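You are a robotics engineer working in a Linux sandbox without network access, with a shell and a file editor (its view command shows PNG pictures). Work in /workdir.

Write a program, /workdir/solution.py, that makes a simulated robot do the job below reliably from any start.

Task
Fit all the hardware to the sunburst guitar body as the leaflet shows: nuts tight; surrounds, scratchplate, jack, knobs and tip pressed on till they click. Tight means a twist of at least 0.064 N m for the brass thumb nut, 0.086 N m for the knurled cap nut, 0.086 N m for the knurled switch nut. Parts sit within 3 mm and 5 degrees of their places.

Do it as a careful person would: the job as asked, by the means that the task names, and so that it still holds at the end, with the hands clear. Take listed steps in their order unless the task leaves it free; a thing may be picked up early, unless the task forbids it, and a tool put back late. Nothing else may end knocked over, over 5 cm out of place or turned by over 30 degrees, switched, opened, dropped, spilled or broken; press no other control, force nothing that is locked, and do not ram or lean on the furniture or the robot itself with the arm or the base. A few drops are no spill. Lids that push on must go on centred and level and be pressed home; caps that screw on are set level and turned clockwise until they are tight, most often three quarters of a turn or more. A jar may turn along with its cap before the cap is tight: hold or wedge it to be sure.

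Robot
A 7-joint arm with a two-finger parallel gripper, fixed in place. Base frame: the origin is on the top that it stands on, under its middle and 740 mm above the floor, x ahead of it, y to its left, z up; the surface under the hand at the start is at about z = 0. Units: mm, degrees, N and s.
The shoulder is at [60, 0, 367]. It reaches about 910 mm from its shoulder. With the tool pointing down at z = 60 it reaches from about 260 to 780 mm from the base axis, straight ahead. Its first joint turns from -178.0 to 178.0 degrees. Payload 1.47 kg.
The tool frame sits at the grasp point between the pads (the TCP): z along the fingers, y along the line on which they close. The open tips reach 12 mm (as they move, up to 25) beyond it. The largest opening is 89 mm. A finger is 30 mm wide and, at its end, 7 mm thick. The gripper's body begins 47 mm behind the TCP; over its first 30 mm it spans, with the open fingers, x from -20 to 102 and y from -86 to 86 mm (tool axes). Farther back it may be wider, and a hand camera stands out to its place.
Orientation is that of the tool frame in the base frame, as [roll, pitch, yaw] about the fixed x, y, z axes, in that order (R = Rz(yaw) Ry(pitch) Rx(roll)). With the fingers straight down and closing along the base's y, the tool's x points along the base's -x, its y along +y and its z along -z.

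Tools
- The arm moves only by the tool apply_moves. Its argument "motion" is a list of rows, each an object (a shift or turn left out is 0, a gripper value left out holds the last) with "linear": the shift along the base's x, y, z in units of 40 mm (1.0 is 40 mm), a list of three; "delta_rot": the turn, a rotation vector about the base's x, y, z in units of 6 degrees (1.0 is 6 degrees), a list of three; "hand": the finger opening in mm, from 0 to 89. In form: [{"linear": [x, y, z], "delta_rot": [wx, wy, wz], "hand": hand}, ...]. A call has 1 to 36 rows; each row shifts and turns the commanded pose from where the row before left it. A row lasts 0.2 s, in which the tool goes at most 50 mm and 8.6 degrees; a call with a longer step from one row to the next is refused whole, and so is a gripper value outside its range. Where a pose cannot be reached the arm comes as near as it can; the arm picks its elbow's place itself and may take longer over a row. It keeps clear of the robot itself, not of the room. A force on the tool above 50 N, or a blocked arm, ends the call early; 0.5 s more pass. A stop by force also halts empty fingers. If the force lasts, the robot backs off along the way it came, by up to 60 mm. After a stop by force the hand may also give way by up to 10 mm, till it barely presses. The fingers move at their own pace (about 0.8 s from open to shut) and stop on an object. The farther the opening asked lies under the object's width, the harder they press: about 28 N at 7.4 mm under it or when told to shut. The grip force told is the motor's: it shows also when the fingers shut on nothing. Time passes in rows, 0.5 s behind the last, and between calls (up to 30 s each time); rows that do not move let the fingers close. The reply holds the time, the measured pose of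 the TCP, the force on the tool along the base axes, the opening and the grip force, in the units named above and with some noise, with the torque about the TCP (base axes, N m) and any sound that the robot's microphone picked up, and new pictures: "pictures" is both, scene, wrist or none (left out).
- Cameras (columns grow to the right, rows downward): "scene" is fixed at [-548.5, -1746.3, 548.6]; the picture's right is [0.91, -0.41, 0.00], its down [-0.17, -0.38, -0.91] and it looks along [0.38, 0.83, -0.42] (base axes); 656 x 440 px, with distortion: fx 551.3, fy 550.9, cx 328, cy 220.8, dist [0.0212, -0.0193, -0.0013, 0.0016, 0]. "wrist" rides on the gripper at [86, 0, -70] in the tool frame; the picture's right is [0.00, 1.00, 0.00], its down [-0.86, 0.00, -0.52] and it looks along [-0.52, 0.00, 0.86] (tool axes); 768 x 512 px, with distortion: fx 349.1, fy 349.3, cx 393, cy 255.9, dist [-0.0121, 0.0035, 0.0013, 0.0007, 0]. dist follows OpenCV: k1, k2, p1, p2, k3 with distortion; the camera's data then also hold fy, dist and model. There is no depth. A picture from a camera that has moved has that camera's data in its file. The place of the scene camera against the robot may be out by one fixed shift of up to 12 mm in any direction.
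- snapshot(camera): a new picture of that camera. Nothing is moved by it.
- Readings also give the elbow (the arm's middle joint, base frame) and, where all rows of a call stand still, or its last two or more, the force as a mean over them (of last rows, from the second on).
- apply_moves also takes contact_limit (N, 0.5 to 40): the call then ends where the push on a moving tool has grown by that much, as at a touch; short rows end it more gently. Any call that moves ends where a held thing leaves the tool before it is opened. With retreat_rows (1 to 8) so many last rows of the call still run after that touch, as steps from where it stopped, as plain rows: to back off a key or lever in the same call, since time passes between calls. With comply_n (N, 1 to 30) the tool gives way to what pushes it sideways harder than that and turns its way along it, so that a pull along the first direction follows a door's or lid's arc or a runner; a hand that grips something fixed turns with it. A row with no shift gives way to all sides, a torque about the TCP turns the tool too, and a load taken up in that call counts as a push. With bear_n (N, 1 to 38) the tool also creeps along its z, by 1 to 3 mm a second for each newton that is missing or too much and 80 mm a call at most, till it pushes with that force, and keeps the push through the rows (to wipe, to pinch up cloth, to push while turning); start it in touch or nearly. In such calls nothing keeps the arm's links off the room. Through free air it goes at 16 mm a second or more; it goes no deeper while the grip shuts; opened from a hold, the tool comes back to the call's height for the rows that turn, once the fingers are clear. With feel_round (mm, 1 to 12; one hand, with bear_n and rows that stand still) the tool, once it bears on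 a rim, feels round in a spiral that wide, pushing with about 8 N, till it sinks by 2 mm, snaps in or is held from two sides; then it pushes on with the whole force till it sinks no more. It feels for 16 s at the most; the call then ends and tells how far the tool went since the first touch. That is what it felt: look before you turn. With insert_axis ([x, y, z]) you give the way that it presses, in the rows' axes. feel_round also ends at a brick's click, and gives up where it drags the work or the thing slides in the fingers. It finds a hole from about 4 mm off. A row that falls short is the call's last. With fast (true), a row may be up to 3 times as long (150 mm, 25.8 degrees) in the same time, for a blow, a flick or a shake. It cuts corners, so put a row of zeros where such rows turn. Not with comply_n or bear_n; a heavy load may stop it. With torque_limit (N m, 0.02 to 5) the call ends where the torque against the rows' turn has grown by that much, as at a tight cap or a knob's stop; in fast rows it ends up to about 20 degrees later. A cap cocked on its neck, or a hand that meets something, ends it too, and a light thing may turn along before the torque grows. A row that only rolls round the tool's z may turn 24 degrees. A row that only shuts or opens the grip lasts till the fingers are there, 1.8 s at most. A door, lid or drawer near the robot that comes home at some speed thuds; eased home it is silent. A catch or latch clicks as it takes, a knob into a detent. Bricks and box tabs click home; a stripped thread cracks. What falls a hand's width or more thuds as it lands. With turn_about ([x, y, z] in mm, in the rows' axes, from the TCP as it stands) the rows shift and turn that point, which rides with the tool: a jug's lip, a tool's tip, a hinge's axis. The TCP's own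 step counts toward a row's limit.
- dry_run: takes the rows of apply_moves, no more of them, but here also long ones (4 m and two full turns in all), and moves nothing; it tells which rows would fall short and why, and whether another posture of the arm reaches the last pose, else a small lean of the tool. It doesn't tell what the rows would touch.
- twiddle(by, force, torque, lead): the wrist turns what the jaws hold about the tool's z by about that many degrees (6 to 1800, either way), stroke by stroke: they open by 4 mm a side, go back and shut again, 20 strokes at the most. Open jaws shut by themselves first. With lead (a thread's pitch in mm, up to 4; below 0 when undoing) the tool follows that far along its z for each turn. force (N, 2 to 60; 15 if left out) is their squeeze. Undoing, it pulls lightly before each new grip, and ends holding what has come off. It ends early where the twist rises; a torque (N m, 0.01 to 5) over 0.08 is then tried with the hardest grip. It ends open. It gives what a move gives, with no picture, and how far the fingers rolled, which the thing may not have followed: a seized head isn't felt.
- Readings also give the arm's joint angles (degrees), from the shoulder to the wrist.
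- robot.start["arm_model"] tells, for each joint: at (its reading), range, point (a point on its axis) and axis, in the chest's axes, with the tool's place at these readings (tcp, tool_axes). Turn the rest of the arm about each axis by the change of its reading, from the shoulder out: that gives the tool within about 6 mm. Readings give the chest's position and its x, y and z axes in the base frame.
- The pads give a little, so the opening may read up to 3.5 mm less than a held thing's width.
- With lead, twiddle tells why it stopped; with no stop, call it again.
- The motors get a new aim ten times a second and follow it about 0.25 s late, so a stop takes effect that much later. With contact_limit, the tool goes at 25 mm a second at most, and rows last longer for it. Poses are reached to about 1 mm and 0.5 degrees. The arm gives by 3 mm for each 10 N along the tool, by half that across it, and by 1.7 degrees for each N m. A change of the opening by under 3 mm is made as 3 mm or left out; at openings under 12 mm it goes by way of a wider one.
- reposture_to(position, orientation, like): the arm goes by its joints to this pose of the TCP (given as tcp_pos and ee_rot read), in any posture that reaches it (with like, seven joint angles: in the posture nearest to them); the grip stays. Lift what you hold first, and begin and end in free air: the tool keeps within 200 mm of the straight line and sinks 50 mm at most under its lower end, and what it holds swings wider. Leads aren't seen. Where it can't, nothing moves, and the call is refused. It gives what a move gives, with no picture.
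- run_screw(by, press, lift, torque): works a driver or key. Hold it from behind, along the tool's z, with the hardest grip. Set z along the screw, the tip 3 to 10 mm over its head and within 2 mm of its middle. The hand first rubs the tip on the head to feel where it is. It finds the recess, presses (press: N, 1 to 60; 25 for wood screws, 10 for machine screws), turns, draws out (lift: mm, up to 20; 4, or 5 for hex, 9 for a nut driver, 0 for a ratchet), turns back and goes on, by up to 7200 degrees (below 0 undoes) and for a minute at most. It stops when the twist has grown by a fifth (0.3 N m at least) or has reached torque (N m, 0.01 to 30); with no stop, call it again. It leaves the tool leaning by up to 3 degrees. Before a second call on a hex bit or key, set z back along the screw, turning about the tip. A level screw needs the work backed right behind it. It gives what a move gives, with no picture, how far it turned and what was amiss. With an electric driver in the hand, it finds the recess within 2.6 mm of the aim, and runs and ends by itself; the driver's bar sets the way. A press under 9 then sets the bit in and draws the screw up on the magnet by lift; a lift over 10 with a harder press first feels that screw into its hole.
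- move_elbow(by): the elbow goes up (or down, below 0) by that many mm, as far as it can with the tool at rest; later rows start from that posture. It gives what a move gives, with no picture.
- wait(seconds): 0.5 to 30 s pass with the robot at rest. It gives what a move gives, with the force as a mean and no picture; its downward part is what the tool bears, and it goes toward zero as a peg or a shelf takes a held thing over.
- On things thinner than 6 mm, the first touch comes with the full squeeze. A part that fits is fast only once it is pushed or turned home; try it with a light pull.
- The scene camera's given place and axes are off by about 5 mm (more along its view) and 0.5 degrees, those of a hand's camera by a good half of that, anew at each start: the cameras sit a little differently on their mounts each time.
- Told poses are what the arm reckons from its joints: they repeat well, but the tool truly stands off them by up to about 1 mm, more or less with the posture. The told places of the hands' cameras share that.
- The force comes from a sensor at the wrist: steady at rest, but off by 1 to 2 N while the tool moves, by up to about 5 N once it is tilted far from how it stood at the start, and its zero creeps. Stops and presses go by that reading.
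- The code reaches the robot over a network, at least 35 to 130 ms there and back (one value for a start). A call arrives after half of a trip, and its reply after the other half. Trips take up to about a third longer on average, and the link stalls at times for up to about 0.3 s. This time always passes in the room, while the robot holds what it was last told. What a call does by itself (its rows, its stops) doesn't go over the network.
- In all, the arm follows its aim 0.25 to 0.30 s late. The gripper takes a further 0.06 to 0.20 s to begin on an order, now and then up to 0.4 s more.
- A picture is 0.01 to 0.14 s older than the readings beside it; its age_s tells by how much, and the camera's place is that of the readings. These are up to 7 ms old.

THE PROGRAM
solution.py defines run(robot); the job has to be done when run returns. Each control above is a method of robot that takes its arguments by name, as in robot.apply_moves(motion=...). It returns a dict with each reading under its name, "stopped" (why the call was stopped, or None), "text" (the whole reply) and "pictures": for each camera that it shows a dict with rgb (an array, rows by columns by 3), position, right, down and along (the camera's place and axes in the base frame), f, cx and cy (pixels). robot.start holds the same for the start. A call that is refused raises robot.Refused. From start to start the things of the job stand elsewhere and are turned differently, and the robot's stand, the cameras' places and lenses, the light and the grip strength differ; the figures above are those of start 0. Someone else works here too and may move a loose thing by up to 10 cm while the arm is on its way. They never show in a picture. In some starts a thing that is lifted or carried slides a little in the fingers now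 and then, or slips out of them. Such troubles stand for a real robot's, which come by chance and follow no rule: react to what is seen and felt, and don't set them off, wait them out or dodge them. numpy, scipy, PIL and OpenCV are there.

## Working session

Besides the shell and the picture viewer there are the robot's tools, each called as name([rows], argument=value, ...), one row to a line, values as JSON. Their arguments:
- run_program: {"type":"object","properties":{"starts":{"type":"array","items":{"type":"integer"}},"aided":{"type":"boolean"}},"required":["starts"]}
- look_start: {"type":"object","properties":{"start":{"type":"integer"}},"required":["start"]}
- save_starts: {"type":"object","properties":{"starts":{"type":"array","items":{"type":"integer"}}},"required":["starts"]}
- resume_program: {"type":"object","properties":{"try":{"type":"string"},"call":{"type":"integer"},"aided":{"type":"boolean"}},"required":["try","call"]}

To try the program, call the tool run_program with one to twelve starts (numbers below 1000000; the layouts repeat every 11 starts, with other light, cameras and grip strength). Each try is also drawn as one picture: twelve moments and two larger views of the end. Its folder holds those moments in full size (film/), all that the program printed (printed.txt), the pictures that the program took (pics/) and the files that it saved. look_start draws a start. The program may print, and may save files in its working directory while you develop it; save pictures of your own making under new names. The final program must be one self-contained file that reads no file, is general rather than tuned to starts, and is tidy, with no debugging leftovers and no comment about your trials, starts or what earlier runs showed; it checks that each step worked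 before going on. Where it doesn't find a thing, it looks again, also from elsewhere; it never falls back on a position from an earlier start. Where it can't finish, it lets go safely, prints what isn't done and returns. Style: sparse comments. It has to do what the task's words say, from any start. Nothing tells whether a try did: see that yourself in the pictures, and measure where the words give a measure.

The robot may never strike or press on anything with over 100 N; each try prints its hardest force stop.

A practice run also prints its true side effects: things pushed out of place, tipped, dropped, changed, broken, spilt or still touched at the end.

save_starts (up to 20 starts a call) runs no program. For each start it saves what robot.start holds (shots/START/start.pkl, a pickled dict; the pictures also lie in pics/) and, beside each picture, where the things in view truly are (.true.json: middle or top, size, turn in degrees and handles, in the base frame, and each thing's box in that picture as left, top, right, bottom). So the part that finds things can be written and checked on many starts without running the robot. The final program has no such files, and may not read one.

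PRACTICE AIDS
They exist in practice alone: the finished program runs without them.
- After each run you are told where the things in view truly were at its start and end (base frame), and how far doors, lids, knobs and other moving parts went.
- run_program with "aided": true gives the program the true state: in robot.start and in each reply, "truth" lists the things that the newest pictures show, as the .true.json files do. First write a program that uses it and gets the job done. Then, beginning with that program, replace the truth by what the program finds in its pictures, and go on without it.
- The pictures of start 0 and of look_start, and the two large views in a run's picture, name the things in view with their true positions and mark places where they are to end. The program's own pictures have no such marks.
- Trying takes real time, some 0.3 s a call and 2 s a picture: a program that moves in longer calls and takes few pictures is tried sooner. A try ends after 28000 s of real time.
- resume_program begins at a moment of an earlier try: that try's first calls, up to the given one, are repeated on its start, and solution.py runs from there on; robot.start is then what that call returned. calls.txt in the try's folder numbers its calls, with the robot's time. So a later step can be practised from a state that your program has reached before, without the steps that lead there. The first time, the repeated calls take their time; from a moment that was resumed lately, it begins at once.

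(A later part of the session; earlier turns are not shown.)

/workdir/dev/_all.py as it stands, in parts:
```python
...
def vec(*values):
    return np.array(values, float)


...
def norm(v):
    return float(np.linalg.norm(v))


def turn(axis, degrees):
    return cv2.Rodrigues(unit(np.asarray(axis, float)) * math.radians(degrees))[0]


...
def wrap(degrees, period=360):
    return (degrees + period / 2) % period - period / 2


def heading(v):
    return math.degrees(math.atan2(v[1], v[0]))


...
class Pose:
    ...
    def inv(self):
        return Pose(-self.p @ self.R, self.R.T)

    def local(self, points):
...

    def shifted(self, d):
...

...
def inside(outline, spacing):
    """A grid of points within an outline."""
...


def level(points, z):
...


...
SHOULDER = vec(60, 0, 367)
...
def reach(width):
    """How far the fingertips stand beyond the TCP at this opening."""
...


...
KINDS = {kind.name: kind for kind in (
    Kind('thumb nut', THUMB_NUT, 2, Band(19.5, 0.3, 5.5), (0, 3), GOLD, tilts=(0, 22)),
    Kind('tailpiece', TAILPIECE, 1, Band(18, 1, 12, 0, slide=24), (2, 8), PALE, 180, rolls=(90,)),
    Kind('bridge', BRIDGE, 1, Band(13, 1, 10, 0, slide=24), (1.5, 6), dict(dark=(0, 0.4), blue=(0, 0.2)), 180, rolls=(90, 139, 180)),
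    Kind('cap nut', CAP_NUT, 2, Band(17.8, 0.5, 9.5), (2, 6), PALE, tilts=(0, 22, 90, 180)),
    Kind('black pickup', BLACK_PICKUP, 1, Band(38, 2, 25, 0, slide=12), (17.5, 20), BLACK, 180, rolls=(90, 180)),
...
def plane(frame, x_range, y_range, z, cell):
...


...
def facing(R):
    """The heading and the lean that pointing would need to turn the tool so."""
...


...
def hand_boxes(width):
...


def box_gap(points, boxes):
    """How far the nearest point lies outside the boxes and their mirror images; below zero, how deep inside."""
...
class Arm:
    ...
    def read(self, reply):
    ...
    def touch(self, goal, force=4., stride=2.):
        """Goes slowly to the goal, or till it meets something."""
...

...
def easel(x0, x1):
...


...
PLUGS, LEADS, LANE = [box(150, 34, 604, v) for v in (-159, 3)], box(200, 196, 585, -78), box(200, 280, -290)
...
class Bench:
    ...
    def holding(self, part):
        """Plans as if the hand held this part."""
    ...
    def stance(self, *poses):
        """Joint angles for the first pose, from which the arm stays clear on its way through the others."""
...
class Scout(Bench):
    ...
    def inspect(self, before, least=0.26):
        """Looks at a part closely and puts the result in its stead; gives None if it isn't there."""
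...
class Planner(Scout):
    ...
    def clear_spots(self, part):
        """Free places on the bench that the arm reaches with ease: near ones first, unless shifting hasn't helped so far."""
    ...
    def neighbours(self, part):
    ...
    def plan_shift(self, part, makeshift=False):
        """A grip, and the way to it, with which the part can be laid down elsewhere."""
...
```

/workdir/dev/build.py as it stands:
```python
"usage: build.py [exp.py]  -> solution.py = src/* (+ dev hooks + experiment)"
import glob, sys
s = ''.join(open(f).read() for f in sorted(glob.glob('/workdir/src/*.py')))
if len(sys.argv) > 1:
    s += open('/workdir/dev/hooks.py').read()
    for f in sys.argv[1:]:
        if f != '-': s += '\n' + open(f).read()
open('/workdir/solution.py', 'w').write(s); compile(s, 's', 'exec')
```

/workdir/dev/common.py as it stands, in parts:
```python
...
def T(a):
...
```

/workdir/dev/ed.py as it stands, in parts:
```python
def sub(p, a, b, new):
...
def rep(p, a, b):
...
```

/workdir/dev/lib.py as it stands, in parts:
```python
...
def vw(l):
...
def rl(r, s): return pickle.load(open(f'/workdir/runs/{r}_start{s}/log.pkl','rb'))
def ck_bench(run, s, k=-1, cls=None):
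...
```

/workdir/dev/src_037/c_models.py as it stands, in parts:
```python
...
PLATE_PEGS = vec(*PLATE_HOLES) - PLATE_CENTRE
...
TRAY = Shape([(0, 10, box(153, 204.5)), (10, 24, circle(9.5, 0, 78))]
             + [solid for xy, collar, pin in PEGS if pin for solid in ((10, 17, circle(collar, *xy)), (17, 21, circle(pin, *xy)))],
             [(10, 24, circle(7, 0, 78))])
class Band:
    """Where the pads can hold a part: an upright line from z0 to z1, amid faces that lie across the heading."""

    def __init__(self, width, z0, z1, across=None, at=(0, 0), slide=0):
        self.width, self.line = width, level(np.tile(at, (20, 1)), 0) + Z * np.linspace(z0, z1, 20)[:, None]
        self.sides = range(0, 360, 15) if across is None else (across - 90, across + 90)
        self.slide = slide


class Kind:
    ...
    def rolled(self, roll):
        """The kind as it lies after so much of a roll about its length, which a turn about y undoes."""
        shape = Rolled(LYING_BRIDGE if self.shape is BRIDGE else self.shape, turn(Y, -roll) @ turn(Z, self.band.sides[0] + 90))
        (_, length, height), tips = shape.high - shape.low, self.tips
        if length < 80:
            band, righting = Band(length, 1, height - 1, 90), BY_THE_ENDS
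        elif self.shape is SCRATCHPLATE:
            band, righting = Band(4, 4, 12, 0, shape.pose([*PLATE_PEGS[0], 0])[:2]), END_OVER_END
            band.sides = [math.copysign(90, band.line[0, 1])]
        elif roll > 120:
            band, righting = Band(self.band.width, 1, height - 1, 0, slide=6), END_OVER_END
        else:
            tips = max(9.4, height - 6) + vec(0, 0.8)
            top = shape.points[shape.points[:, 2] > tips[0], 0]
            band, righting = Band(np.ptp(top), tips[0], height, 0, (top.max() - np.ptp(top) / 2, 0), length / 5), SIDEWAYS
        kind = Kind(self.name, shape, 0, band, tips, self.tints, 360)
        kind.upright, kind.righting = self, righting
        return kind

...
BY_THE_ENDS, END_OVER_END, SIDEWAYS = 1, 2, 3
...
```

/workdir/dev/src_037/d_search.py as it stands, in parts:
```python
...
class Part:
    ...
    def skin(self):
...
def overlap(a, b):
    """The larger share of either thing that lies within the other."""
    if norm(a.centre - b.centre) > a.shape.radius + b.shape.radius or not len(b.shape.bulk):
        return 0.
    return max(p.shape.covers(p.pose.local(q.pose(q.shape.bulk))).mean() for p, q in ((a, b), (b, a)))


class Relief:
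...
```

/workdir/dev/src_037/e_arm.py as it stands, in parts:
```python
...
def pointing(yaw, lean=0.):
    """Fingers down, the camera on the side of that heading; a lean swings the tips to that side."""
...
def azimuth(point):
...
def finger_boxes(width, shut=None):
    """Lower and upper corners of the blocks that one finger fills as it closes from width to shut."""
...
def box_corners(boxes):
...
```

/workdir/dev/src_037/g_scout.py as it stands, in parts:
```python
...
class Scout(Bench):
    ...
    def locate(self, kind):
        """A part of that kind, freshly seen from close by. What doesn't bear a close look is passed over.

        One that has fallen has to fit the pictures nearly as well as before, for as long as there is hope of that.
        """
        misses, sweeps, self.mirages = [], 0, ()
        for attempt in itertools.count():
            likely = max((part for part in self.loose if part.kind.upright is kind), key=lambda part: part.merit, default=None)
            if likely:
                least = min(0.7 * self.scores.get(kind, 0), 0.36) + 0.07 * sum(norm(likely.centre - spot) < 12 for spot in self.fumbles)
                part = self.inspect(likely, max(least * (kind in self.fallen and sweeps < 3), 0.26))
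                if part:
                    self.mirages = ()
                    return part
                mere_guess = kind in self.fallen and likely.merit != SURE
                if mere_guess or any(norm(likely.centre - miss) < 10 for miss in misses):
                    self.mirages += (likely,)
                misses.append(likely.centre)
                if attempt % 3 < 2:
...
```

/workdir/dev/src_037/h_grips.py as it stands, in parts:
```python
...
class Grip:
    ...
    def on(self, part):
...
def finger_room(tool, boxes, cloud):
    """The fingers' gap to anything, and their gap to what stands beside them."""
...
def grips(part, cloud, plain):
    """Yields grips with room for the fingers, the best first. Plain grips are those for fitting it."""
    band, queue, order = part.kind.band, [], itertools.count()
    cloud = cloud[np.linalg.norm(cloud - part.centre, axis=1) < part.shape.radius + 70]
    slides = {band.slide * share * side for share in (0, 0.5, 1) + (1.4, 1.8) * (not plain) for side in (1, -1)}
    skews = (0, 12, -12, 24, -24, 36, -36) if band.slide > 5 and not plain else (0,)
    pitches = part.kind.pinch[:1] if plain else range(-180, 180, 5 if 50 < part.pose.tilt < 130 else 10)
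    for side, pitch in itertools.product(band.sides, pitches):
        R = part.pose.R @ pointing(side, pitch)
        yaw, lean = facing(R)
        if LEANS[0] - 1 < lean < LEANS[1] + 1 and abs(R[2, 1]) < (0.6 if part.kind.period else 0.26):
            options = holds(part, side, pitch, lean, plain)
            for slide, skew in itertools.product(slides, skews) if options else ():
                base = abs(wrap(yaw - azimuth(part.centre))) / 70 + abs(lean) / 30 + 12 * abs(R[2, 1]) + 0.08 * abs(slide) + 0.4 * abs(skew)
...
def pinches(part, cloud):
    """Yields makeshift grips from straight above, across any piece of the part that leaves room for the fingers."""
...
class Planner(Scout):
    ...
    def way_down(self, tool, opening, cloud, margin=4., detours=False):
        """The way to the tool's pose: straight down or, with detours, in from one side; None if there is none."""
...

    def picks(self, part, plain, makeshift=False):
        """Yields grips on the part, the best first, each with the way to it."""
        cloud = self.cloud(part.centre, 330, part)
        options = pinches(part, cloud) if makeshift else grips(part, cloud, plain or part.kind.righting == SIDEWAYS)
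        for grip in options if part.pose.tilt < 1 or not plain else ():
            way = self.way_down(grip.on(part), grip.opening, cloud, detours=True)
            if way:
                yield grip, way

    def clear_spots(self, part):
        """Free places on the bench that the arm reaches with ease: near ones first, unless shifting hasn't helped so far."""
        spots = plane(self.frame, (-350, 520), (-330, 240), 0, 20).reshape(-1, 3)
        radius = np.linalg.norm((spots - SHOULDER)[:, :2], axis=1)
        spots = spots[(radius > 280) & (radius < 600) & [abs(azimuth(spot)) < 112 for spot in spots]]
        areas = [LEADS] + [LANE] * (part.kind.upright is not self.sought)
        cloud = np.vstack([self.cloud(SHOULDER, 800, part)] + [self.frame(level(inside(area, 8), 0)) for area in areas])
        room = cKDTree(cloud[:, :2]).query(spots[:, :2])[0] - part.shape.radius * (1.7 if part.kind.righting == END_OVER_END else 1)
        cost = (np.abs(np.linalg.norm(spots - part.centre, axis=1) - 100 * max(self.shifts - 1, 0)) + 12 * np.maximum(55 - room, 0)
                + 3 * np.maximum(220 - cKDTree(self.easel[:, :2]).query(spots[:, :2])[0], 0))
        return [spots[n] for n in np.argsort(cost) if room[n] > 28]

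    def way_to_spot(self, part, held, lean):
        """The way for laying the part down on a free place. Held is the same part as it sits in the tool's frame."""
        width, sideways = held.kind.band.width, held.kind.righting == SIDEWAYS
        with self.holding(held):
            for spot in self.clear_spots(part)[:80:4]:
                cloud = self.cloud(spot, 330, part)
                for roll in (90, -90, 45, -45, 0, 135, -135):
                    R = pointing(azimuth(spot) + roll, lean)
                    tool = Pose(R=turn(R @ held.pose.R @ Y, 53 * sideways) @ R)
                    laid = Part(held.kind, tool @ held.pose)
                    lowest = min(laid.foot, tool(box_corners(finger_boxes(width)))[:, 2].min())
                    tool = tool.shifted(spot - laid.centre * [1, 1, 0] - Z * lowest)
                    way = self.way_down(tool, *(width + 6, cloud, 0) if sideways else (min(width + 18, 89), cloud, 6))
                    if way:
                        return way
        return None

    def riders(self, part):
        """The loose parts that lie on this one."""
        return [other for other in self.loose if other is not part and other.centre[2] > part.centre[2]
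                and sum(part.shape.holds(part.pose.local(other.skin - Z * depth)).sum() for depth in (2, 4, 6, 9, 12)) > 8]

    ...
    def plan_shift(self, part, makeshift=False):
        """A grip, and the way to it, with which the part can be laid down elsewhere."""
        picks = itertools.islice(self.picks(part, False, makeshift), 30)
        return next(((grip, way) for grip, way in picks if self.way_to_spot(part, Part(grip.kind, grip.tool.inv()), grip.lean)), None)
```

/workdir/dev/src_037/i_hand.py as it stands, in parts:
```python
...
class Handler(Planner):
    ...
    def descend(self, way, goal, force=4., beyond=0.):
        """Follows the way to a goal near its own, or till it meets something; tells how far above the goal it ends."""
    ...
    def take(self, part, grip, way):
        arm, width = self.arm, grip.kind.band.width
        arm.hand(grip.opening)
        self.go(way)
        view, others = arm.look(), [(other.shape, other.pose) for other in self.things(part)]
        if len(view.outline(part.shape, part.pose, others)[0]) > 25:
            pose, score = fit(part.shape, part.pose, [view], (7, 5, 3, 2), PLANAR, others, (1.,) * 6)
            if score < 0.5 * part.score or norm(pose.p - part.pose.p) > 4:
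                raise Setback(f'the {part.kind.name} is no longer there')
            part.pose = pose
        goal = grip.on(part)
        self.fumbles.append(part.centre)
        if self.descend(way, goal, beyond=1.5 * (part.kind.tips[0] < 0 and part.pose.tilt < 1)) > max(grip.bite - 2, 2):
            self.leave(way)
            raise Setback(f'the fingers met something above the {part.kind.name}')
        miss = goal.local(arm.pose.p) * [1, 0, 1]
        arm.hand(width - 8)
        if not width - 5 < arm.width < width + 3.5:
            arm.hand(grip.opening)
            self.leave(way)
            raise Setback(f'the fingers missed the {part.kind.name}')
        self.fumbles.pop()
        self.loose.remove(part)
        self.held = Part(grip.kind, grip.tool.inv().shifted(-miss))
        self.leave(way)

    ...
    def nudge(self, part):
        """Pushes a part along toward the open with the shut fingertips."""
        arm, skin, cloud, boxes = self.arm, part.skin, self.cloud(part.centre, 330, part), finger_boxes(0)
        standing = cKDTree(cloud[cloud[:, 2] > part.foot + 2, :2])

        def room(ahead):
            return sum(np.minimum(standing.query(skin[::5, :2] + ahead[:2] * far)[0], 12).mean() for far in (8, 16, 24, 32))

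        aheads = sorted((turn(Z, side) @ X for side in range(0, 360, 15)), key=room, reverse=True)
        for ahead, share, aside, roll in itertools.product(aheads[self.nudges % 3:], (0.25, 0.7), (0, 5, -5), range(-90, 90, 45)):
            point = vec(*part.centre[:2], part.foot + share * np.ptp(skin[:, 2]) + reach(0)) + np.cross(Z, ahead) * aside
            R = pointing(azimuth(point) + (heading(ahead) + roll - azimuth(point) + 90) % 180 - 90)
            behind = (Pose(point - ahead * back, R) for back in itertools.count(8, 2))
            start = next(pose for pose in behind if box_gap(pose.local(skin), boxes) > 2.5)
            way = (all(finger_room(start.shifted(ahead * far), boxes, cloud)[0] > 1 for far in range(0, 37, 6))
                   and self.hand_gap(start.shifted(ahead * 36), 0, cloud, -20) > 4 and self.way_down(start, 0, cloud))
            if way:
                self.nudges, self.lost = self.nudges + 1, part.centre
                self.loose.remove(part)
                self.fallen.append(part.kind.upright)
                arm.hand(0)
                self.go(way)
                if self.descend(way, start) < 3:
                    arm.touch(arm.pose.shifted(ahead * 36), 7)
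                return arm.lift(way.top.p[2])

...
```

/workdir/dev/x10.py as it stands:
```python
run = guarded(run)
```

```bash
cd /workdir; sed -n '60,200p' dev/lib.py | cut -c1-260 | grep -A12 'def fake_bench\|def ck_bench'; cat > /tmp/t11.py <<'E'
exec(open('/workdir/dev/lib.py').read())
for s in range(62,73):
    try: j=ck_bench('037',s,0)
    except Exception as e: print(s,e); continue
    out=[]
    for n in ('thumb nut','nickel pickup','tailpiece','scratchplate'):
        p=next((p for p in j.loose if p.kind.name==n),None)
        if p: j.sought=p.kind; out.append(len(j.clear_spots(p)))
    print(s,s%11,out)
E
OMP_NUM_THREADS=1 python3 /tmp/t11.py
```

```text
def fake_bench(s, cls=None):
    V,G=survey(s); a=fake_arm(s); b=(cls or Planner)(a); b.settle(G)
    F,tp,tR,white=pickle.load(open(f'/workdir/dev/found{s}.pkl','rb')); b.white=white; b.tray=Part(None,flat(*tp[:2],0,Pose(tp,tR).yaw),TRAY)
    b.loose=[Part(KINDS[n],Pose(p,R)) for n,p,R,m in F]
    for p in b.loose:
        if not p.kind.period:
            t=p.pose.tilt; t=0 if t<7 else 180 if t>173 else t; p.pose.R=turn(Z,heading(p.pose.axis))@turn(Y,t)
        b.ground(p)
    return b
def rl(r, s): return pickle.load(open(f'/workdir/runs/{r}_start{s}/log.pkl','rb'))
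def ck_bench(run, s, k=-1, cls=None):
    c=pickle.load(open(f'/workdir/runs/{run}_start{s}/ck.pkl','rb'))[k]; a=fake_arm(s%11); j=(cls or Job)(a)
    a.mount=c['mount']; j.settle(Pose(*c['frame']).shifted(Z*TOP)); j.body=Pose(*c['body']); j.white=c['white']; vars(j).update(c['extra'])
    j.tray=Part(None,Pose(*c['tray']),TRAY); j.fitted=SEATS[:c['n']]
    for n,p,m,sc in c['loose']: j.loose.append(Part(KINDS[n],Pose(*p))); j.loose[-1].merit,j.loose[-1].score=m,sc
    return j
62 7 [146, 68, 37, 29]
63 8 [64, 30, 18, 16]
64 9 [70, 29, 19, 17]
65 10 [42, 12, 8, 8]
66 0 [170, 100, 56, 48]
67 1 [180, 94, 71, 62]
68 2 [135, 120, 77, 70]
69 3 [82, 46, 24, 21]
70 4 [76, 24, 18, 12]
71 5 [62, 47, 11, 10]
72 6 [95, 59, 29, 25]
```

```bash
cd /workdir; cat > /tmp/e1.py <<'E'
exec(open('/workdir/dev/ed.py').read())
sub('h_grips.py', '    def picks(self', '    def riders(self', '''    def picks(self, part, plain, makeshift=False):
        """Yields grips on the part, the best first, each with the way to it. One that has failed isn't tried again."""
        cloud = self.cloud(part.centre, 330, part)
        options = pinches(part, cloud) if makeshift else grips(part, cloud, plain or part.kind.righting == SIDEWAYS)
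        for grip in options if part.pose.tilt < 1 or not plain else ():
            tool = grip.on(part)
            if all(norm(tool.p - failed.p) > 8 or norm(tool.R - failed.R) > 0.6 for _, failed in self.fumbles):
                way = self.way_down(tool, grip.opening, cloud, detours=True)
                if way:
                    yield grip, way

    def clear_spots(self, part):
        """Yields free places on the bench that the arm reaches with ease: near ones first, unless shifting hasn't helped so far."""
        spots, given = plane(self.frame, (-390, 560), (-350, 240), 0, 20).reshape(-1, 3), []
        radius = np.linalg.norm((spots - SHOULDER)[:, :2], axis=1)
        areas = [LEADS] + [LANE] * (part.kind.upright is not self.sought)
        cloud = np.vstack([self.cloud(SHOULDER, 900, part)] + [self.frame(level(inside(area, 8), 0)) for area in areas])
        room = cKDTree(cloud[:, :2]).query(spots[:, :2])[0] - part.shape.radius * (1.7 if part.kind.righting == END_OVER_END else 1)
        cost = (np.abs(np.linalg.norm(spots - part.centre, axis=1) - 100 * max(self.shifts - 1, 0)) + 12 * np.maximum(55 - room, 0)
                + 3 * np.maximum(220 - cKDTree(self.easel[:, :2]).query(spots[:, :2])[0], 0) + 4 * np.maximum(radius - 580, 0)
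                + 4 * np.maximum(-310 - self.frame.local(spots)[:, 1], 0))
        for n in np.argsort(cost):
            if (room[n] > max(45 - part.shape.radius, 6) and 270 < radius[n] < 690 and abs(azimuth(spots[n])) < 112
                    and all(norm(spots[n] - other) > 38 for other in given)):
                given.append(spots[n])
                yield spots[n]

    def way_to_spot(self, part, held, lean):
        """The way for laying the part down on a free place. Held is the same part as it sits in the tool's frame."""
        width, sideways = held.kind.band.width, held.kind.righting == SIDEWAYS
        opening = width + 6 if sideways else min(width + 18, 89)
        with self.holding(held):
            for spot in itertools.islice(self.clear_spots(part), 24):
                cloud = self.cloud(spot, 330, part)
                for roll in (90, -90, 45, -45, 0, 135, -135):
                    R = pointing(azimuth(spot) + roll, lean)
                    tool = Pose(R=turn(R @ held.pose.R @ Y, 53 * sideways) @ R)
                    laid = Part(held.kind, tool @ held.pose)
                    lowest = min(laid.foot, tool(box_corners(finger_boxes(width)))[:, 2].min())
                    tool = tool.shifted(spot - laid.centre * [1, 1, 0] - Z * lowest)
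                    way = finger_room(tool, finger_boxes(opening), cloud)[1] > 3 and self.way_down(tool, opening, cloud, 6 * (not sideways))
                    if way:
                        return way
        return None

''')
sub('h_grips.py', '        picks = itertools.islice(self.picks(part, False, makeshift), 30)', None, '''        failed = []
        for grip, way in itertools.islice(self.picks(part, False, makeshift), 60):
            if len(failed) < 8 and sum(abs(lean - grip.lean) < 12 for lean in failed) < 3:
                if self.way_to_spot(part, Part(grip.kind, grip.tool.inv()), grip.lean):
                    return grip, way
                failed.append(grip.lean)
        return None
''')
rep('h_grips.py', "if band.slide > 5 and not plain else (0,)", "if band.slide > 5 and not (plain or part.kind.righting) else (0,)")
rep('h_grips.py', """    cloud = cloud[np.linalg.norm(cloud - part.centre, axis=1) < part.shape.radius + 70]
    slides =""", """    cloud = cloud[np.linalg.norm(cloud - part.centre, axis=1) < part.shape.radius + 70]
    cloud = np.vstack([cloud, part.skin[part.shape.skin[:, 2] < band.base]])
    slides =""")
rep('c_models.py', '''amid faces that lie across the heading."""

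    def __init__(self, width, z0, z1, across=None, at=(0, 0), slide=0):''', '''amid faces that lie across the heading.

    What there is of the part below the height base is in the fingers' way.
    """

    def __init__(self, width, z0, z1, across=None, at=(0, 0), slide=0, base=-9):''')
rep('c_models.py', "        self.slide = slide\n", "        self.slide, self.base = slide, base\n")
rep('c_models.py', "Band(4, 4, 12, 0, shape.pose([*PLATE_PEGS[0], 0])[:2]), END_OVER_END", "Band(4, 5, 12, 0, shape.pose([*PLATE_PEGS[0], 0])[:2], base=3), END_OVER_END")
rep('i_hand.py', "self.fumbles.append(part.centre)", "self.fumbles.append((part.centre, goal))")
rep('g_scout.py', """                least = min(0.7 * self.scores.get(kind, 0), 0.36) + 0.07 * sum(norm(likely.centre - spot) < 12 for spot in self.fumbles)
""", """                fumbles = sum(norm(likely.centre - spot) < 12 for spot, _ in self.fumbles)
                least = min(0.7 * self.scores.get(kind, 0), 0.36) + 0.05 * min(fumbles, 2)
""")
rep('d_search.py', '''    """The larger share of either thing that lies within the other."""
    if norm(a.centre - b.centre) > a.shape.radius + b.shape.radius or not len(b.shape.bulk):
        return 0.
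''', '''    """The larger share of either thing that lies within the other."""
    if norm(a.centre - b.centre) > a.shape.radius + b.shape.radius or not len(b.shape.bulk):
        return 0.
    if b.shape is TRAY:
        a = Part(a.kind, a.pose.shifted(Z * 1.3), a.shape)
''')
E
python3 /tmp/e1.py; cat src/e_arm.py | sed -n 1,186p | grep -n 'def \|^class' ; grep -n -A14 'def finger_boxes\|def hand_boxes' src/*.py | cut -d- -f3- | head -50; grep -n 'washer' runs/037_start65/out.txt | cut -c1-170 | head; grep -n 'bridge' runs/037_start71/out.txt | cut -c1-170| head -12;  grep -n 'bridge' runs/037_start72/out.txt | cut -c1-170| head -12; grep -n 'scratchplate' runs/037_start68/out.txt | cut -c1-170| head -12
```

```text
5:def pointing(yaw, lean=0.):
10:def facing(R):
15:def azimuth(point):
19:def viewpoint(target, distance, yaw, slant):
25:def finger_boxes(width, shut=None):
32:def hand_boxes(width):
38:def box_gap(points, boxes):
49:def box_corners(boxes):
54:class Arm:
55:    def __init__(self, robot):
64:    def read(self, reply):
74:    def forward(self, joints):
85:    def solve(self, pose, joints, elbow=None):
99:    def posture(self, pose, swing=0.):
111:    def links(self, joints):
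118:    def rows(start, poses, stride=45., swivel=8.4):
128:    def move(self, *poses, stride=45., **options):
136:    def rise(self, height):
139:    def lift(self, z, force=15.):
143:    def haul(self, step):
155:    def hand(self, opening):
158:    def touch(self, goal, force=4., stride=2.):
162:    def feel(self):
166:    def grind(self, force, *angles):
170:    def twist(self, degrees, pitch, torque):
174:    def jump(self, joints, pose):
183:    def look(self):
src/e_arm.py:25:def finger_boxes(width, shut=None):
    """Lower and upper corners of the blocks that one finger fills as it closes from width to shut."""
    shut = width if shut is None else shut
    tip, inner, outer = reach(min(max(shut, 18), width)), shut / 2, width / 2
    return vec([(-15, inner, tip - 20), (15, outer + 7, tip)], [(-15.5, inner, tip - 44), (15.5, outer + 13, tip - 16)])


src/e_arm.py:32:def hand_boxes(width):
    return vec([(-19, 0, -50), (19, width / 2 + 23, reach(width) - 42)], [(-22, 0, -80), (102, 50, -52)],
               [(-22, 0, -80), (22, min(86, width / 2 + 50), -40)], [(-40, 0, -150), (102, 55, -77)],
               [(-46, 0, -290), (46, 46, -150)])


def box_gap(points, boxes):
    """How far the nearest point lies outside the boxes and their mirror images; below zero, how deep inside."""
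    if not len(points):
        return 99.
    q = np.array([points[:, 0], np.abs(points[:, 1]), points[:, 2]], np.float32)
    boxes = boxes.astype(np.float32)[..., None]
    out = np.maximum(boxes[:, 0] - q, q - boxes[:, 1])
    deepest = out.max(1).min()
    return float(deepest if deepest < 0 else np.sqrt((np.maximum(out, 0) ** 2).sum(1).min()))
3:== washer t117 real 263
4:  inspect v33 washer  [422.1 -21.1  18.2] t0 s0.57 [true-est [ 0.7 -1.  -0.2] t0]
5:  take washer lean 12>0 roll -1 bite 3.9 w31.2 miss [-0.   0.  -1.6]
6:  GOT washer [true-est [-0.7 -0.7  0.4] t0]
7:  INJECTED drop washer [245.5  89.6 125.5] 23.2
9:  add_missing washer[201.  14.   4.]m1.8
11:== washer t210 real 403
12:  inspect v44 washer  [201.   14.3   4.2] t0 s0.50 [true-est [ 0.4 -0.7 -0.2] t180]
14:  nudge washer 0 at [201.   14.3   4.2]
16:== washer t257 real 465
47:== bridge t718 real 1124
48:  inspect v100 bridge  [251.5 -88.1   5.2] t0 s0.76 [true-est [-0.1 -0.6  1.8] t0]
49:  take bridge lean 0>0 roll 32 bite 8.5 w13.2 miss [-0.6  0.   0.7]
50:  GOT bridge [true-est [ 0.8 -1.   1.8] t0]
51:  INJECTED drop bridge [282.4 -49.2 125.2] 4.3
53:  add_missing bridge[256. -49.   6.]m2.7
55:== bridge t794 real 1265
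56:  inspect v113 bridge ROLL0 [256.1 -49.4   6.4] t0 s0.55 [true-est [-1.1 -0.4  0.6] t90]
58:  nudge bridge 1 at [256.1 -49.4   6.4]
60:  add_missing bridge[272. -43.   6.]m2.9
62:== bridge t875 real 1419
63:  inspect v124 bridge ROLL0 [269.3 -44.2   6.4] t0 s0.48 [true-est [2.6 0.1 0.6] t90]
3:== bridge t136 real 377
4:  inspect v36 bridge  [ 246.5 -121.6    5.2] t0 s0.68 [true-est [0.2 0.6 1.8] t0]
5:  take bridge lean -20>-20 roll 22 bite 6.5 w12.9 miss [0.5 0.  0.2]
7:  inspect v40 bridge  [ 450.1 -290.1    5.2] t0 s0.56 [true-est [0.3 0.9 1.8] t0]
8:  take bridge lean 0>0 roll -90 bite 8.5 w12.9 miss [-0.2  0.   0.1]
9:  GOT bridge [true-est [0.1 1.3 1. ] t0]
10:  INJECTED drop bridge [390.    5.6 127.7] 4.5
12:  add_missing bridge[379.  15.  18.]m1.6
14:== bridge t279 real 522
15:  inspect v53 bridge ROLL2 [378.6  17.1  16.6] t0 s0.58 [true-est [1.  0.5 0.4] t180]
18:== bridge t340 real 591
19:  inspect v63 bridge ROLL2 [378.6  17.1  16.6] t0 s0.63 [true-est [0.9 0.5 0.4] t180]
59:== scratchplate t719 real 1123
60:  inspect v98 scratchplate  [435.6 135.    6.3] t0 s0.70 [true-est [-0.4 -0.2  0.7] t0]
61:  take scratchplate lean 0>0 roll -18 bite 5.5 w40.2 miss [ 0.1  0.  -0.2]
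62:  GOT scratchplate [true-est [0.4 0.3 0.4] t0]
63:  INJECTED drop scratchplate [447.2 121.  117.2] 32.5
65:  add_missing gold knob[509.  34.   8.]m1.7 scratchplate[403. 192.   7.]m3.1
67:== scratchplate t785 real 1198
68:  inspect v111 scratchplate ROLL0 [402.6 191.6   6.4] t0 s0.57 [true-est [-0.3  0.2  0.6] t180]
70:  nudge scratchplate 1 at [402.6 191.6   6.4]
72:  add_missing gold knob[509.  34.   8.]m1.7 scratchplate[400. 191.   6.]m3.5
74:== scratchplate t857 real 1320
75:  inspect v122 scratchplate ROLL0 [399.8 191.1   6.4] t0 s0.57 [true-est [-0.5  0.7  0.6] t180]
```

```bash
cd /workdir; cat > /tmp/e2.py <<'E'
exec(open('/workdir/dev/ed.py').read())
rep('i_hand.py', "part.foot + share * np.ptp(skin[:, 2]) + reach(0))", "part.foot + max(share * height, 2.5) + reach(0))")
rep('i_hand.py', "        standing = cKDTree(cloud[cloud[:, 2] > part.foot + 2, :2])\n", "        standing, height = cKDTree(cloud[cloud[:, 2] > part.foot + 2, :2]), np.ptp(skin[:, 2])\n")
rep('i_hand.py', "start = next(pose for pose in behind if box_gap(pose.local(skin), boxes) > 2.5)", "start = next(pose for pose in behind if box_gap(pose.local(skin + Z * 2), boxes) > 2.5)")
rep('i_hand.py', """                if self.descend(way, start) < 3:
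                    arm.touch(arm.pose.shifted(ahead * 36), 7)""", """                if self.descend(way, start, 2, beyond=4 * (height < 5)) < 3:
                    arm.touch(arm.pose.shifted(ahead * 36), 7)""")
E
python3 /tmp/e2.py; grep -n 'ROLL1' runs/037_start71/out.txt | head -3;  grep -n 'inspect.*tailpiece' runs/037_start69/out.txt | cut -c1-120; grep -n 'inspect.*thumb' runs/037_start63/out.txt | cut -c1-120 | tail -5
cat > /tmp/t12.py <<'E'
exec(open('/workdir/dev/lib.py').read())
import sys
def case(run,s,i0,name,c):
    L=rl(run,s); j=ck_bench(run,s,0); j.arm.hand=lambda w:0; K=KINDS[name]
    V=[vw(L[i]) for i in range(i0,i0+5)]; calls=[V[:3],V[3:]]; j.look_round=lambda *a:calls.pop(0)
    c=j.frame(vec(*c)); p=Part(K,Pose(c-K.shape.centre)); j.loose=[o for o in j.loose if o.kind is not K and norm(o.centre-c)>25]+[p]; j.fallen=[K]; j.sought=K
    q=j.inspect(p)
    if not q: print(name,'GONE'); return
    print('##',s,name,q.kind.righting,round(q.score,2),j.frame.local(q.centre),round(q.pose.tilt))
    for mk in (False,True):
        t=time.time(); r=j.plan_shift(q,mk); print('  ',mk,'%.1fs'%(time.time()-t),r and (j.frame.local(r[0].on(q).p),'lean %.0f>%.0f open %.0f bite %.1f cost %.0f skew %d'%(facing(r[0].on(q).R)[1],r[0].lean,r[0].opening,r[0].bite,r[0].cost,r[0].skew), 'low %.1f'%r[0].on(q)(box_corners(finger_boxes(r[0].kind.band.width)))[:,2].min()))
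    j.go=lambda w:print('   go',j.frame.local(w.goal.p),wrap(facing(w.goal.R)[0]-j.frame.yaw)); j.descend=lambda *a,**k:0; j.arm.touch=lambda p,f:print('   push',j.frame.R.T@(p.p-j.arm.pose.p)); j.arm.lift=lambda z:0
    t=time.time(); j.nudge(q); print('   nudge %.1fs'%(time.time()-t))
for a in eval(sys.argv[1]): case(*a)
E
OMP_NUM_THREADS=1 python3 /tmp/t12.py "[('037',65,42,'washer',(201,14.3,4.2)),('037',72,49,'bridge',(378.6,17.1,16.6)),('037',68,107,'scratchplate',(402.6,191.6,6.4))]"
```

```text
69:  inspect v136 bridge ROLL1 [ 453.  -330.8    6.8] t0 s0.67 [true-est [-1.2 -0.3  0.2] t139]
75:  inspect v147 bridge ROLL1 [ 449.6 -299.2    6.8] t0 s0.66 [true-est [-0.7 -0.8  0.2] t139]
81:  inspect v158 bridge ROLL1 [ 416.4 -298.3    6.8] t0 s0.65 [true-est [-0.7 -1.   0.2] t139]
4:  inspect v34 tailpiece  [254.6  30.5   6.5] t0 s0.69 [true-est [-0.4 -0.1  0.5] t0]
12:  inspect v45 tailpiece  [208.8  13.7   9.5] t0 s0.59 [true-est [0.1 0.1 0.5] t0]
16:  inspect v51 tailpiece  [208.9  13.9   9.5] t0 s0.59 [true-est [-0.1 -0.1  0.5] t0]
20:  inspect v57 tailpiece  [208.9  13.9   9.5] t0 s0.59 [true-est [-0.  -0.1  0.5] t0]
24:  inspect v63 tailpiece  [208.9  13.8   9.5] t0 s0.68 [true-est [-0.   0.   0.5] t0]
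28:  inspect v69 tailpiece GONE
31:  inspect v76 tailpiece  [208.8  13.6   9.5] t0 s0.65 [true-est [0.  0.3 0.5] t0]
35:  inspect v82 tailpiece GONE
38:  inspect v89 tailpiece GONE
40:  inspect v94 tailpiece GONE
43:  inspect v121 tailpiece GONE
45:  inspect v126 tailpiece GONE
48:  inspect v135 tailpiece ROLL0 [167.4 150.7  10.3] t13 s0.55 [true-est [  41.7 -136.9   -0.3] t0]
54:  inspect v144 tailpiece GONE
56:  inspect v149 tailpiece GONE
59:  inspect v176 tailpiece GONE
61:  inspect v181 tailpiece GONE
64:  inspect v190 tailpiece ROLL0 [168.4 150.7  10.3] t13 s0.54 [true-est [  40.8 -136.8   -0.3] t0]
54:  inspect v100 thumb nut  [-350.3  -30.8    2.9] t180 s0.64 [true-est [0.3 0.2 0.1] t180]
58:  inspect v106 thumb nut GONE
61:  inspect v113 thumb nut GONE
63:  inspect v116 thumb nut  [ 383.3 -127.1   16.1] t21 s0.63 [true-est [ 0.6 -0.7 -0.1] t22]
66:  inspect v120 thumb nut  [ 449.6 -229.5    2.9] t0 s0.68 [true-est [-0.1 -0.6  0.1] t0]
## 65 washer None 0.5 [200.95  14.34   4.2 ] 0
   False 5.7s None
   True 0.8s None
   nudge 2.6s
## 72 bridge 2 0.58 [378.6   17.11  16.6 ] 0
   False 7.2s None
   True 0.4s (array([379.08,  -6.63,  35.04]), 'lean 0>0 open 67 bite 8.5 cost -4 skew 0', 'low 14.7')
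   go [413.91  68.32  43.52] 105.02542203154644
   push [-17.99 -31.18   0.  ]
   nudge 2.4s
## 68 scratchplate 2 0.57 [402.58 191.61   6.35] 0
   False 0.4s (array([426.31, 216.04,  30.85]), 'lean 10>10 open 13 bite 3.2 cost 24 skew 0', 'low 4.1')
   True 0.2s None
   go [404.71 200.8   33.17] -0.041506081121781335
   push [-25.47 -25.44   0.  ]
   nudge 0.3s
```

```bash
cd /workdir; cat > /tmp/t13.py <<'E'
exec(open('/workdir/dev/lib.py').read())
j=ck_bench('037',65,0); K=KINDS['washer']; c=j.frame(vec(201,14.3,3)); q=Part(K,Pose(c)); j.loose=[o for o in j.loose if o.kind is not K]+[q]
print(c, norm((c-SHOULDER)[:2]), [(o.kind.name,j.frame.local(o.centre).round()) for o in j.neighbours(q)])
cloud=j.cloud(q.centre,330,q)
G=list(itertools.islice(grips(q,cloud,True),40)); print(len(G))
for g in G[:12]:
    t=g.on(q); b=hand_boxes(g.opening)
    print(np.round(facing(t.R)), round(box_gap(t.local(cloud),b),1), j.stance(t) is not None, j.way_down(t,g.opening,cloud,detours=True) is not None)
E
OMP_NUM_THREADS=1 python3 /tmp/t13.py
```

```text
[235.18 188.72   3.  ] 257.49785688539134 [('gold knob', array([230., -21.,  13.]))]
2
[-15.  12.] -0.3 True False
[-30.  12.] -0.5 True False
```

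```bash
cd /workdir; (OMP_NUM_THREADS=1 python3 /tmp/t12.py "[('037',71,132,'bridge',(453,-330.8,6.8)),('037',69,41,'tailpiece',(208.8,13.7,9.5))]" &  OMP_NUM_THREADS=1 timeout 500 python3 dev/t_travel.py 10 2>&1 | tail -8 | cut -c1-200; wait); cat dev/t_travel.py | head -50 | cut -c1-200
```

```text
## 71 bridge 2 0.67 [ 452.96 -330.78    6.76] 0
   False 0.1s (array([ 451.5 , -343.3 ,   29.79]), 'lean -30>75 open 22 bite 5.8 cost -1 skew 0', 'low 0.7')
   True 0.2s (array([ 451.94, -330.53,   32.44]), 'lean 0>0 open 22 bite 8.5 cost -6 skew 0', 'low 7.4')
   go [ 420.45 -363.33   28.26] -44.96308531435429
   push [25.44 25.47  0.  ]
   nudge 0.0s
## 69 tailpiece None 0.71 [209.28  13.41   9.5 ] 0
   False 0.3s (array([210.32, -10.57,  32.25]), 'lean 0>0 open 27 bite 7.8 cost -8 skew 0', 'low 7.2')
   True 0.3s (array([209.2 ,  14.87,  32.5 ]), 'lean 0>0 open 24 bite 8.5 cost -6 skew 0', 'low 7.5')
   go [225.22  71.25  36.38] 164.591350733063
   push [ -9.57 -34.71   0.  ]
   nudge 0.7s
10 38s spot~-23 | thumb nut t0 -10>-10 | Sthumb nut~26 | thumb nut t23 23>0 | Sblack pickup~72 | spot~-42 | black pickup t0 -10>-10 | DRAG nickel pickup -40 | DRAG jack -0 | seat jack~37 | press~33 | 
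exec(open('/workdir/dev/t_plan.py').read().split('for s in map')[0])
for s in map(int,sys.argv[1:]):
    b=fake_bench(s,Job); a=b.arm; o=[]; t00=time.time(); a.width=89
    a.hand=lambda w:setattr(a,'width',max(w,18))
    class V_:
        def __init__(s): s.pose=a.pose@View.NOMINAL
    a.look=V_
    b.sight=lambda *a:0; b.spot_guitar=lambda:0
    def go(w,what=''):
        if not b.travel(w.top,w.joints): pickle.dump((a.joints,w.joints,a.width,b.held and (b.held.kind.name,b.held.pose.p,b.held.pose.R),b.body.p,what),open(f'/tmp/bar{s}_{len(o)}.pkl','wb')); o.appe
        elif abs(w.joints[2])>20: o.append(f'{what}~{w.joints[2]:.0f}')
    b.go=go
    def desc(w,g): a.move(g); return 0
    b.descend=desc; a.haul=lambda s:a.move(a.pose.shifted(s))
    def shift(*parts):
        for m in parts:
            r=b.plan_shift(m)
            if r: break
        else: o.append(f'NONE {parts[0].kind.name} {b.frame.local(parts[0].centre).round()}'); raise Setback
        a.hand(r[0].opening); go(r[1],'S'+m.kind.name); tt=m.pose.tilt; l=facing((m.pose@r[0].tool).R)[1]
        w=b.way_to_spot(m,Part(r[0].kind,r[0].tool.inv()),r[0].lean); b.held=Part(m.kind,r[0].tool.inv()); go(w,'spot'); b.held=None
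        fake_lay(b,m,r[0]); o.append(f"{m.kind.name} t{tt:.0f} {f'sk{r[0].skew} ' if r[0].skew else ''}{l:.0f}>{r[0].lean:.0f}")
    b.shift=shift
    n=len(b.survey()) if os.environ.get('SV') else 0; b.travel(viewpoint(b.body.p,300,azimuth(b.body.p),20))
    for seat in SEATS[:int(os.environ.get('N',20))]:
      try:
        d=b.dragged; b.make_room(seat)
        if d!=b.dragged: o.append(f'DRAG {seat.kind.name} {b.dragged:.0f}')
        part=[p for p in b.loose if p.kind is seat.kind][0]
        for b.shifts in range(5):
            a.hand(89); n=len(b.look_round(part.centre,165,(-60,0,60)))
            if n<3: o.append(f'{part.kind.name} views {n}')
            riders=b.riders(part); on=None
            for g,w in itertools.islice(() if riders else b.picks(part,True),12):
                on=b.way_to_seat(seat,g.tool)
                if on: break
            if on: break
            shift(*riders or [part]+b.neighbours(part))
        else: o.append(f'NOWAY {part.kind.name}'); raise Setback
        a.hand(g.opening); go(w,part.kind.name); b.held=Part(part.kind,g.tool.inv()); go(on,'seat '+part.kind.name); b.held=None
        for sp in seat.spots:
            w=b.way_to_press(b.body(sp),seat.opening)
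            if not w: o.append(f'NOPRESS {part.kind.name}')
            else: a.hand(seat.opening); go(w,'press')
      except Setback as e: o.append(str(e))
      b.loose=[p for p in b.loose if p not in [p for p in b.loose if p.kind is seat.kind][:1]]; b.fitted.append(seat)
    print(s,f'{time.time()-t00:.0f}s',' | '.join(o),flush=True)
```

```bash
cd /workdir; free -m; nproc; for s in 44 45 50 51; do grep '^CK' runs/035_start$s/out.txt | tail -1; done; cp -r src dev/src_038; python3 dev/build.py dev/x10.py; df -h /workdir | tail -1; du -sh runs
```

```text
               total        used        free      shared  buff/cache   available
Mem:            3984         368        2961          13         896        3616
Swap:              0           0           0
2
CK n=20 t=3401.7 call=1463 real=4300 cpu=285
CK n=20 t=3130.0 call=1303 real=3973 cpu=274
CK n=20 t=3186.3 call=1365 real=3706 cpu=222
CK n=20 t=2908.1 call=1173 real=3626 cpu=168
/dev/vda        252G   15G   67G  18% /
13G	runs
```

```bash
cd /workdir; sed -n 1,75p src/b_vision.py; sed -n 54,186p src/e_arm.py
```

```text
# ---------------------------------------------------------------- pictures

SHOULDER = vec(60, 0, 367)
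MAST = vec(-102, 168)
STAND_BLOCKS = [prism(70, 102, box(275, 345, 2.5, 42.5), 5), prism(0, 70, circle(120), 8),
                prism(102, 460, circle(72, 60, 0), 15), prism(102, 600, circle(32, *MAST), 15)]


def reach(width):
    """How far the fingertips stand beyond the TCP at this opening."""
    return math.sqrt(55 ** 2 - (width / 2 - 8.9) ** 2) - 30


def finger_blocks(width):
    """Corner points of the pad, knuckle and link of either finger, in the tool frame."""
    tip, y = reach(width), width / 2
    pad = list(itertools.product((-15.5, 15.5), (y - 0.3, y + 7.3), (tip + 0.3, tip - 50)))
    knuckle = list(itertools.product((-15.5, 15.5), (y, y + 13), (tip - 18, tip - 60)))
    link = list(itertools.product((-19, 19), (y + 3, y + 21), (tip - 42, tip - 60)))
    link += list(itertools.product((-19, 19), (15, y + 48), (-62, -70)))
    return [vec(*block) * [1, side, 1] for block in (pad, knuckle, link) for side in (1, -1)]


class View:
    """One picture of the wrist camera. The mount is its correction: three shifts and three turns."""
    NOMINAL = Pose((86, 0, -70), vec((0, -0.8557, -0.5175), (1, 0, 0), (0, -0.5175, 0.8557)))

    def __init__(self, picture, width, mount):
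        self.rgb, self.width = picture['rgb'], width
        self.size = vec(*self.rgb.shape[1::-1])
        self.focal = vec(picture['f'], picture.get('fy', picture['f']))
        self.middle = vec(picture['cx'], picture['cy'])
        self.lens = np.array(picture.get('dist', np.zeros(5)), float)
        u, _, v = np.linalg.svd(vec(picture['right'], picture['down'], picture['along']).T)
        self.told = Pose(picture['position'], u @ v)
        self.tool = self.told @ self.NOMINAL.inv()
        self.image = cv2.GaussianBlur(np.sqrt(self.rgb.astype(np.float32) + 8) * 2048, (0, 0), 0.8).astype(np.uint16)
        self.grey = float(np.median(self.rgb[::4, ::4, 1])) + 5
        self.calibrate(mount)

    def calibrate(self, mount, mask=True):
        self.pose = self.told @ Pose(mount[:3], from_rotvec(mount[3:]))
        if mask:
            hidden = np.zeros(self.rgb.shape[:2], np.uint8)
            for block in [self.tool(block) for block in finger_blocks(self.width)] + STAND_BLOCKS:
                block = block[self.pose.local(block)[:, 2] > 20]
                if len(block) > 2:
                    cv2.fillConvexPoly(hidden, cv2.convexHull(self.project(block).astype(np.int32)), 1)
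            hidden[-14:] = hidden[:2] = hidden[:, :2] = hidden[:, -2:] = 1
            self.margin = np.clip(np.ceil(cv2.distanceTransform(1 - hidden, cv2.DIST_L2, 3) - 0.1), 0, 255).astype(np.uint8)

    def project(self, points):
        q = self.pose.local(points)
        depth = np.maximum(q[..., 2], 1.)
        x, y = q[..., 0] / depth, q[..., 1] / depth
        k1, k2, p1, p2, k3 = self.lens
        r2 = np.minimum(x * x + y * y, 4)
        gain = 1 + r2 * (k1 + r2 * (k2 + r2 * k3))
        return np.stack([x * gain + 2 * p1 * x * y + p2 * (r2 + 2 * x * x),
                         y * gain + p1 * (r2 + 2 * y * y) + 2 * p2 * x * y], -1) * self.focal + self.middle

    def clearance(self, pixels):
        """Distance in pixels from the fingers and from the picture's border."""
        i = np.clip(pixels + 0.5, 0, self.size - 1).astype(int)
        return self.margin[i[..., 1], i[..., 0]]

    def scale(self, point):
        """Pixels per millimetre at that point."""
        return self.focal[0] / max(self.pose.local(point)[2], 1.)

    def sample(self, pixels, image=None):
        if image is None:
            return self.sample(pixels, self.image) * np.float32(1 / 128)
class Arm:
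    def __init__(self, robot):
        self.robot, self.clicks, self.blocks, self.stalls = robot, 0, 0, 0
        self.read(robot.start)
        self.mount = np.zeros(6)
        model, chest = robot.start['arm_model'], vec(*robot.start['chest position'])
        self.home, self.limits = np.array(model['at']), np.array(model['range'])
        self.pivots, self.axes = model['point'] + chest, unit(np.array(model['axis']))
        self.home_pose = Pose(model['tcp'] + chest, np.array(model['tool_axes']).T)

    def read(self, reply):
        self.reply = reply
        self.pose = Pose(reply['tcp_pos'], Rotation.from_euler('xyz', reply['ee_rot'], degrees=True).as_matrix())
        self.joints, self.width = np.array(reply['joint angles']), reply['width']
        self.force = np.array(reply.get('mean force', reply['wrist_force']))
        self.clicks += bool(re.search('heard:.*(snap|click)', reply.get('text', '')))
        self.blocks += 'blocked' in (reply.get('stopped') or '')
        self.stalls += bool(reply.get('stopped'))
        return reply

    def forward(self, joints):
        """The tool's pose, the joints' pivots and axes, and how the tool moves with each joint."""
        moved, pivots, axes = Pose(), [], []
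        for pivot, axis, change in zip(self.pivots, self.axes, joints - self.home):
            pivots.append(moved(pivot))
            axes.append(moved.R @ axis)
            R = from_rotvec(axis * change)
            moved = moved @ Pose(pivot - R @ pivot, R)
        pose, pivots, axes = moved @ self.home_pose, np.array(pivots), np.array(axes)
        return pose, pivots, axes, np.vstack([np.cross(axes, pose.p - pivots).T / 200, axes.T])

    def solve(self, pose, joints, elbow=None):
        """Joint angles near these for the pose, or None. Elbow is a direction, and how far along it the elbow should lie."""
        for count in range(0 if elbow else 8, 36):
            at, pivots, axes, slope = self.forward(joints)
            error = np.r_[(pose.p - at.p) / 200, cv2.Rodrigues(pose.R @ at.R.T)[0].ravel()]
            if count < 8:
                error = np.r_[error, (elbow[1] - (pivots[3] - SHOULDER) @ elbow[0]) / 200]
                slope = np.vstack([slope, np.cross(axes, pivots[3] - pivots) @ elbow[0] / 200 * (np.arange(7) < 3)])
            elif np.abs(error).max() < 2e-3:
                return joints
            step = slope.T @ np.linalg.solve(slope @ slope.T + 1e-3 * np.eye(len(error)), error)
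            joints = np.clip(joints + np.degrees(step) / max(1, np.abs(step).max() / 0.4), *(self.limits + [4, -4]).T)
        return None

    def posture(self, pose, swing=0.):
        """Joint angles for the pose with the elbow up and so far to the right, and the forearm little twisted; or None."""
        side, bend = azimuth(pose.p - 200 * pose.axis), np.clip(swing / 2, -60, 60)
        roll, found = np.clip(wrap(side - facing(pose.R)[0] + bend / 2), -170, 170), []
        for wrist in (55, -30):
            joints = self.solve(pose, vec(side - bend, 15 + abs(swing) / 10, bend, 120, -bend, wrist, roll), (turn(Z, side - 90) @ X, swing))
            if joints is not None and abs(joints[4]) < 125 and abs(joints[2]) < 50 + 0.7 * abs(swing):
                found.append(joints)
            if found and abs(found[-1][4]) < 80:
                break
        return min(found, key=lambda joints: abs(joints[4]), default=None)

    def links(self, joints):
        """The tool's pose and points along the middle of the arm."""
        pose, pivots, axes, _ = self.forward(joints)
        knots = vec(pivots[1], pivots[2], pivots[3], pivots[4] - 342 * axes[4], pivots[4], pivots[6] - 97 * axes[6])
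        return pose, np.vstack([np.linspace(a, b, 2 + int(norm(b - a) / 40))[1:] for a, b in zip(knots, knots[1:])])

    @staticmethod
    def rows(start, poses, stride=45., swivel=8.4):
        rows = []
        for pose in poses:
            shift, spin = pose.p - start.p, rotvec(pose.R @ start.R.T)
            count = max(1, math.ceil(norm(shift) / stride), math.ceil(norm(spin) / swivel))
            rows += [{'linear': (shift / count / 40).tolist(), 'delta_rot': (spin / count / 6).tolist()}
                     for _ in range(count)]
            start = pose
        return rows

    def move(self, *poses, stride=45., **options):
        """Goes through the poses in straight lines; tells whether it got to the last."""
        rows = self.rows(self.pose, poses, stride)
        for i in range(0, len(rows), 36):
            if self.read(self.robot.apply_moves(motion=rows[i:i + 36], **options))['stopped']:
                return False
        return norm(poses[-1].p - self.pose.p) + 2 * norm(rotvec(poses[-1].R @ self.pose.R.T)) < 8

    def rise(self, height):
        return self.move(self.pose.shifted(Z * height), stride=20)

    def lift(self, z, force=15.):
        """Goes straight up to that height, or till it meets something."""
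        self.touch(self.pose.shifted(Z * max(z - self.pose.p[2], 0)), force, 5)

    def haul(self, step):
        """Shifts the tool against a load, under which it lags behind its aim, and ends relaxed."""
        start, sent, way = self.pose.p, 0., unit(step)
        for _ in range(6):
            rest = min((start + step - self.pose.p) @ way, norm(step) + 25 - sent)
            if rest > 2:
                self.move(self.pose.shifted(way * rest), stride=5, contact_limit=36)
                sent = (self.pose.p - start) @ way if self.reply['stopped'] else sent + rest
                if norm(self.force) > 26:
                    return
        self.move(self.pose.shifted(self.pose.p - start - way * sent), stride=6)

    def hand(self, opening):
        self.read(self.robot.apply_moves(motion=[{'hand': float(np.clip(opening, 0, 89))}]))

    def touch(self, goal, force=4., stride=2.):
        """Goes slowly to the goal, or till it meets something."""
        return self.move(goal, stride=stride, contact_limit=force)

    def feel(self):
        """Feels round under the tool for a way further down."""
        self.read(self.robot.apply_moves(motion=[{}] * 3, bear_n=8, feel_round=4, insert_axis=[0, 0, -1]))

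    def grind(self, force, *angles):
        """Turns the tool to each of these angles in turn while it bears down with that force."""
        self.move(*[Pose(self.pose.p, turn(Z, a) @ self.pose.R) for a in angles], bear_n=force)

    def twist(self, degrees, pitch, torque):
        """Turns a nut clockwise; tells whether it came tight."""
        return 'twist' in (self.read(self.robot.twiddle(by=degrees, force=15, lead=pitch, torque=torque))['stopped'] or '')

    def jump(self, joints, pose):
        """Goes by the joints to a pose that these angles reach."""
        try:
            reply = self.robot.reposture_to(position=pose.p.tolist(), like=joints.tolist(),
                                            orientation=Rotation.from_matrix(pose.R).as_euler('xyz', degrees=True).tolist())
        except self.robot.Refused:
            return False
        return not self.read(reply)['stopped']

    def look(self):
        """A picture with the arm at rest."""
        picture = self.read(self.robot.apply_moves(motion=[{}], pictures='wrist'))['pictures']['wrist']
        return View(picture, self.width, self.mount)
```

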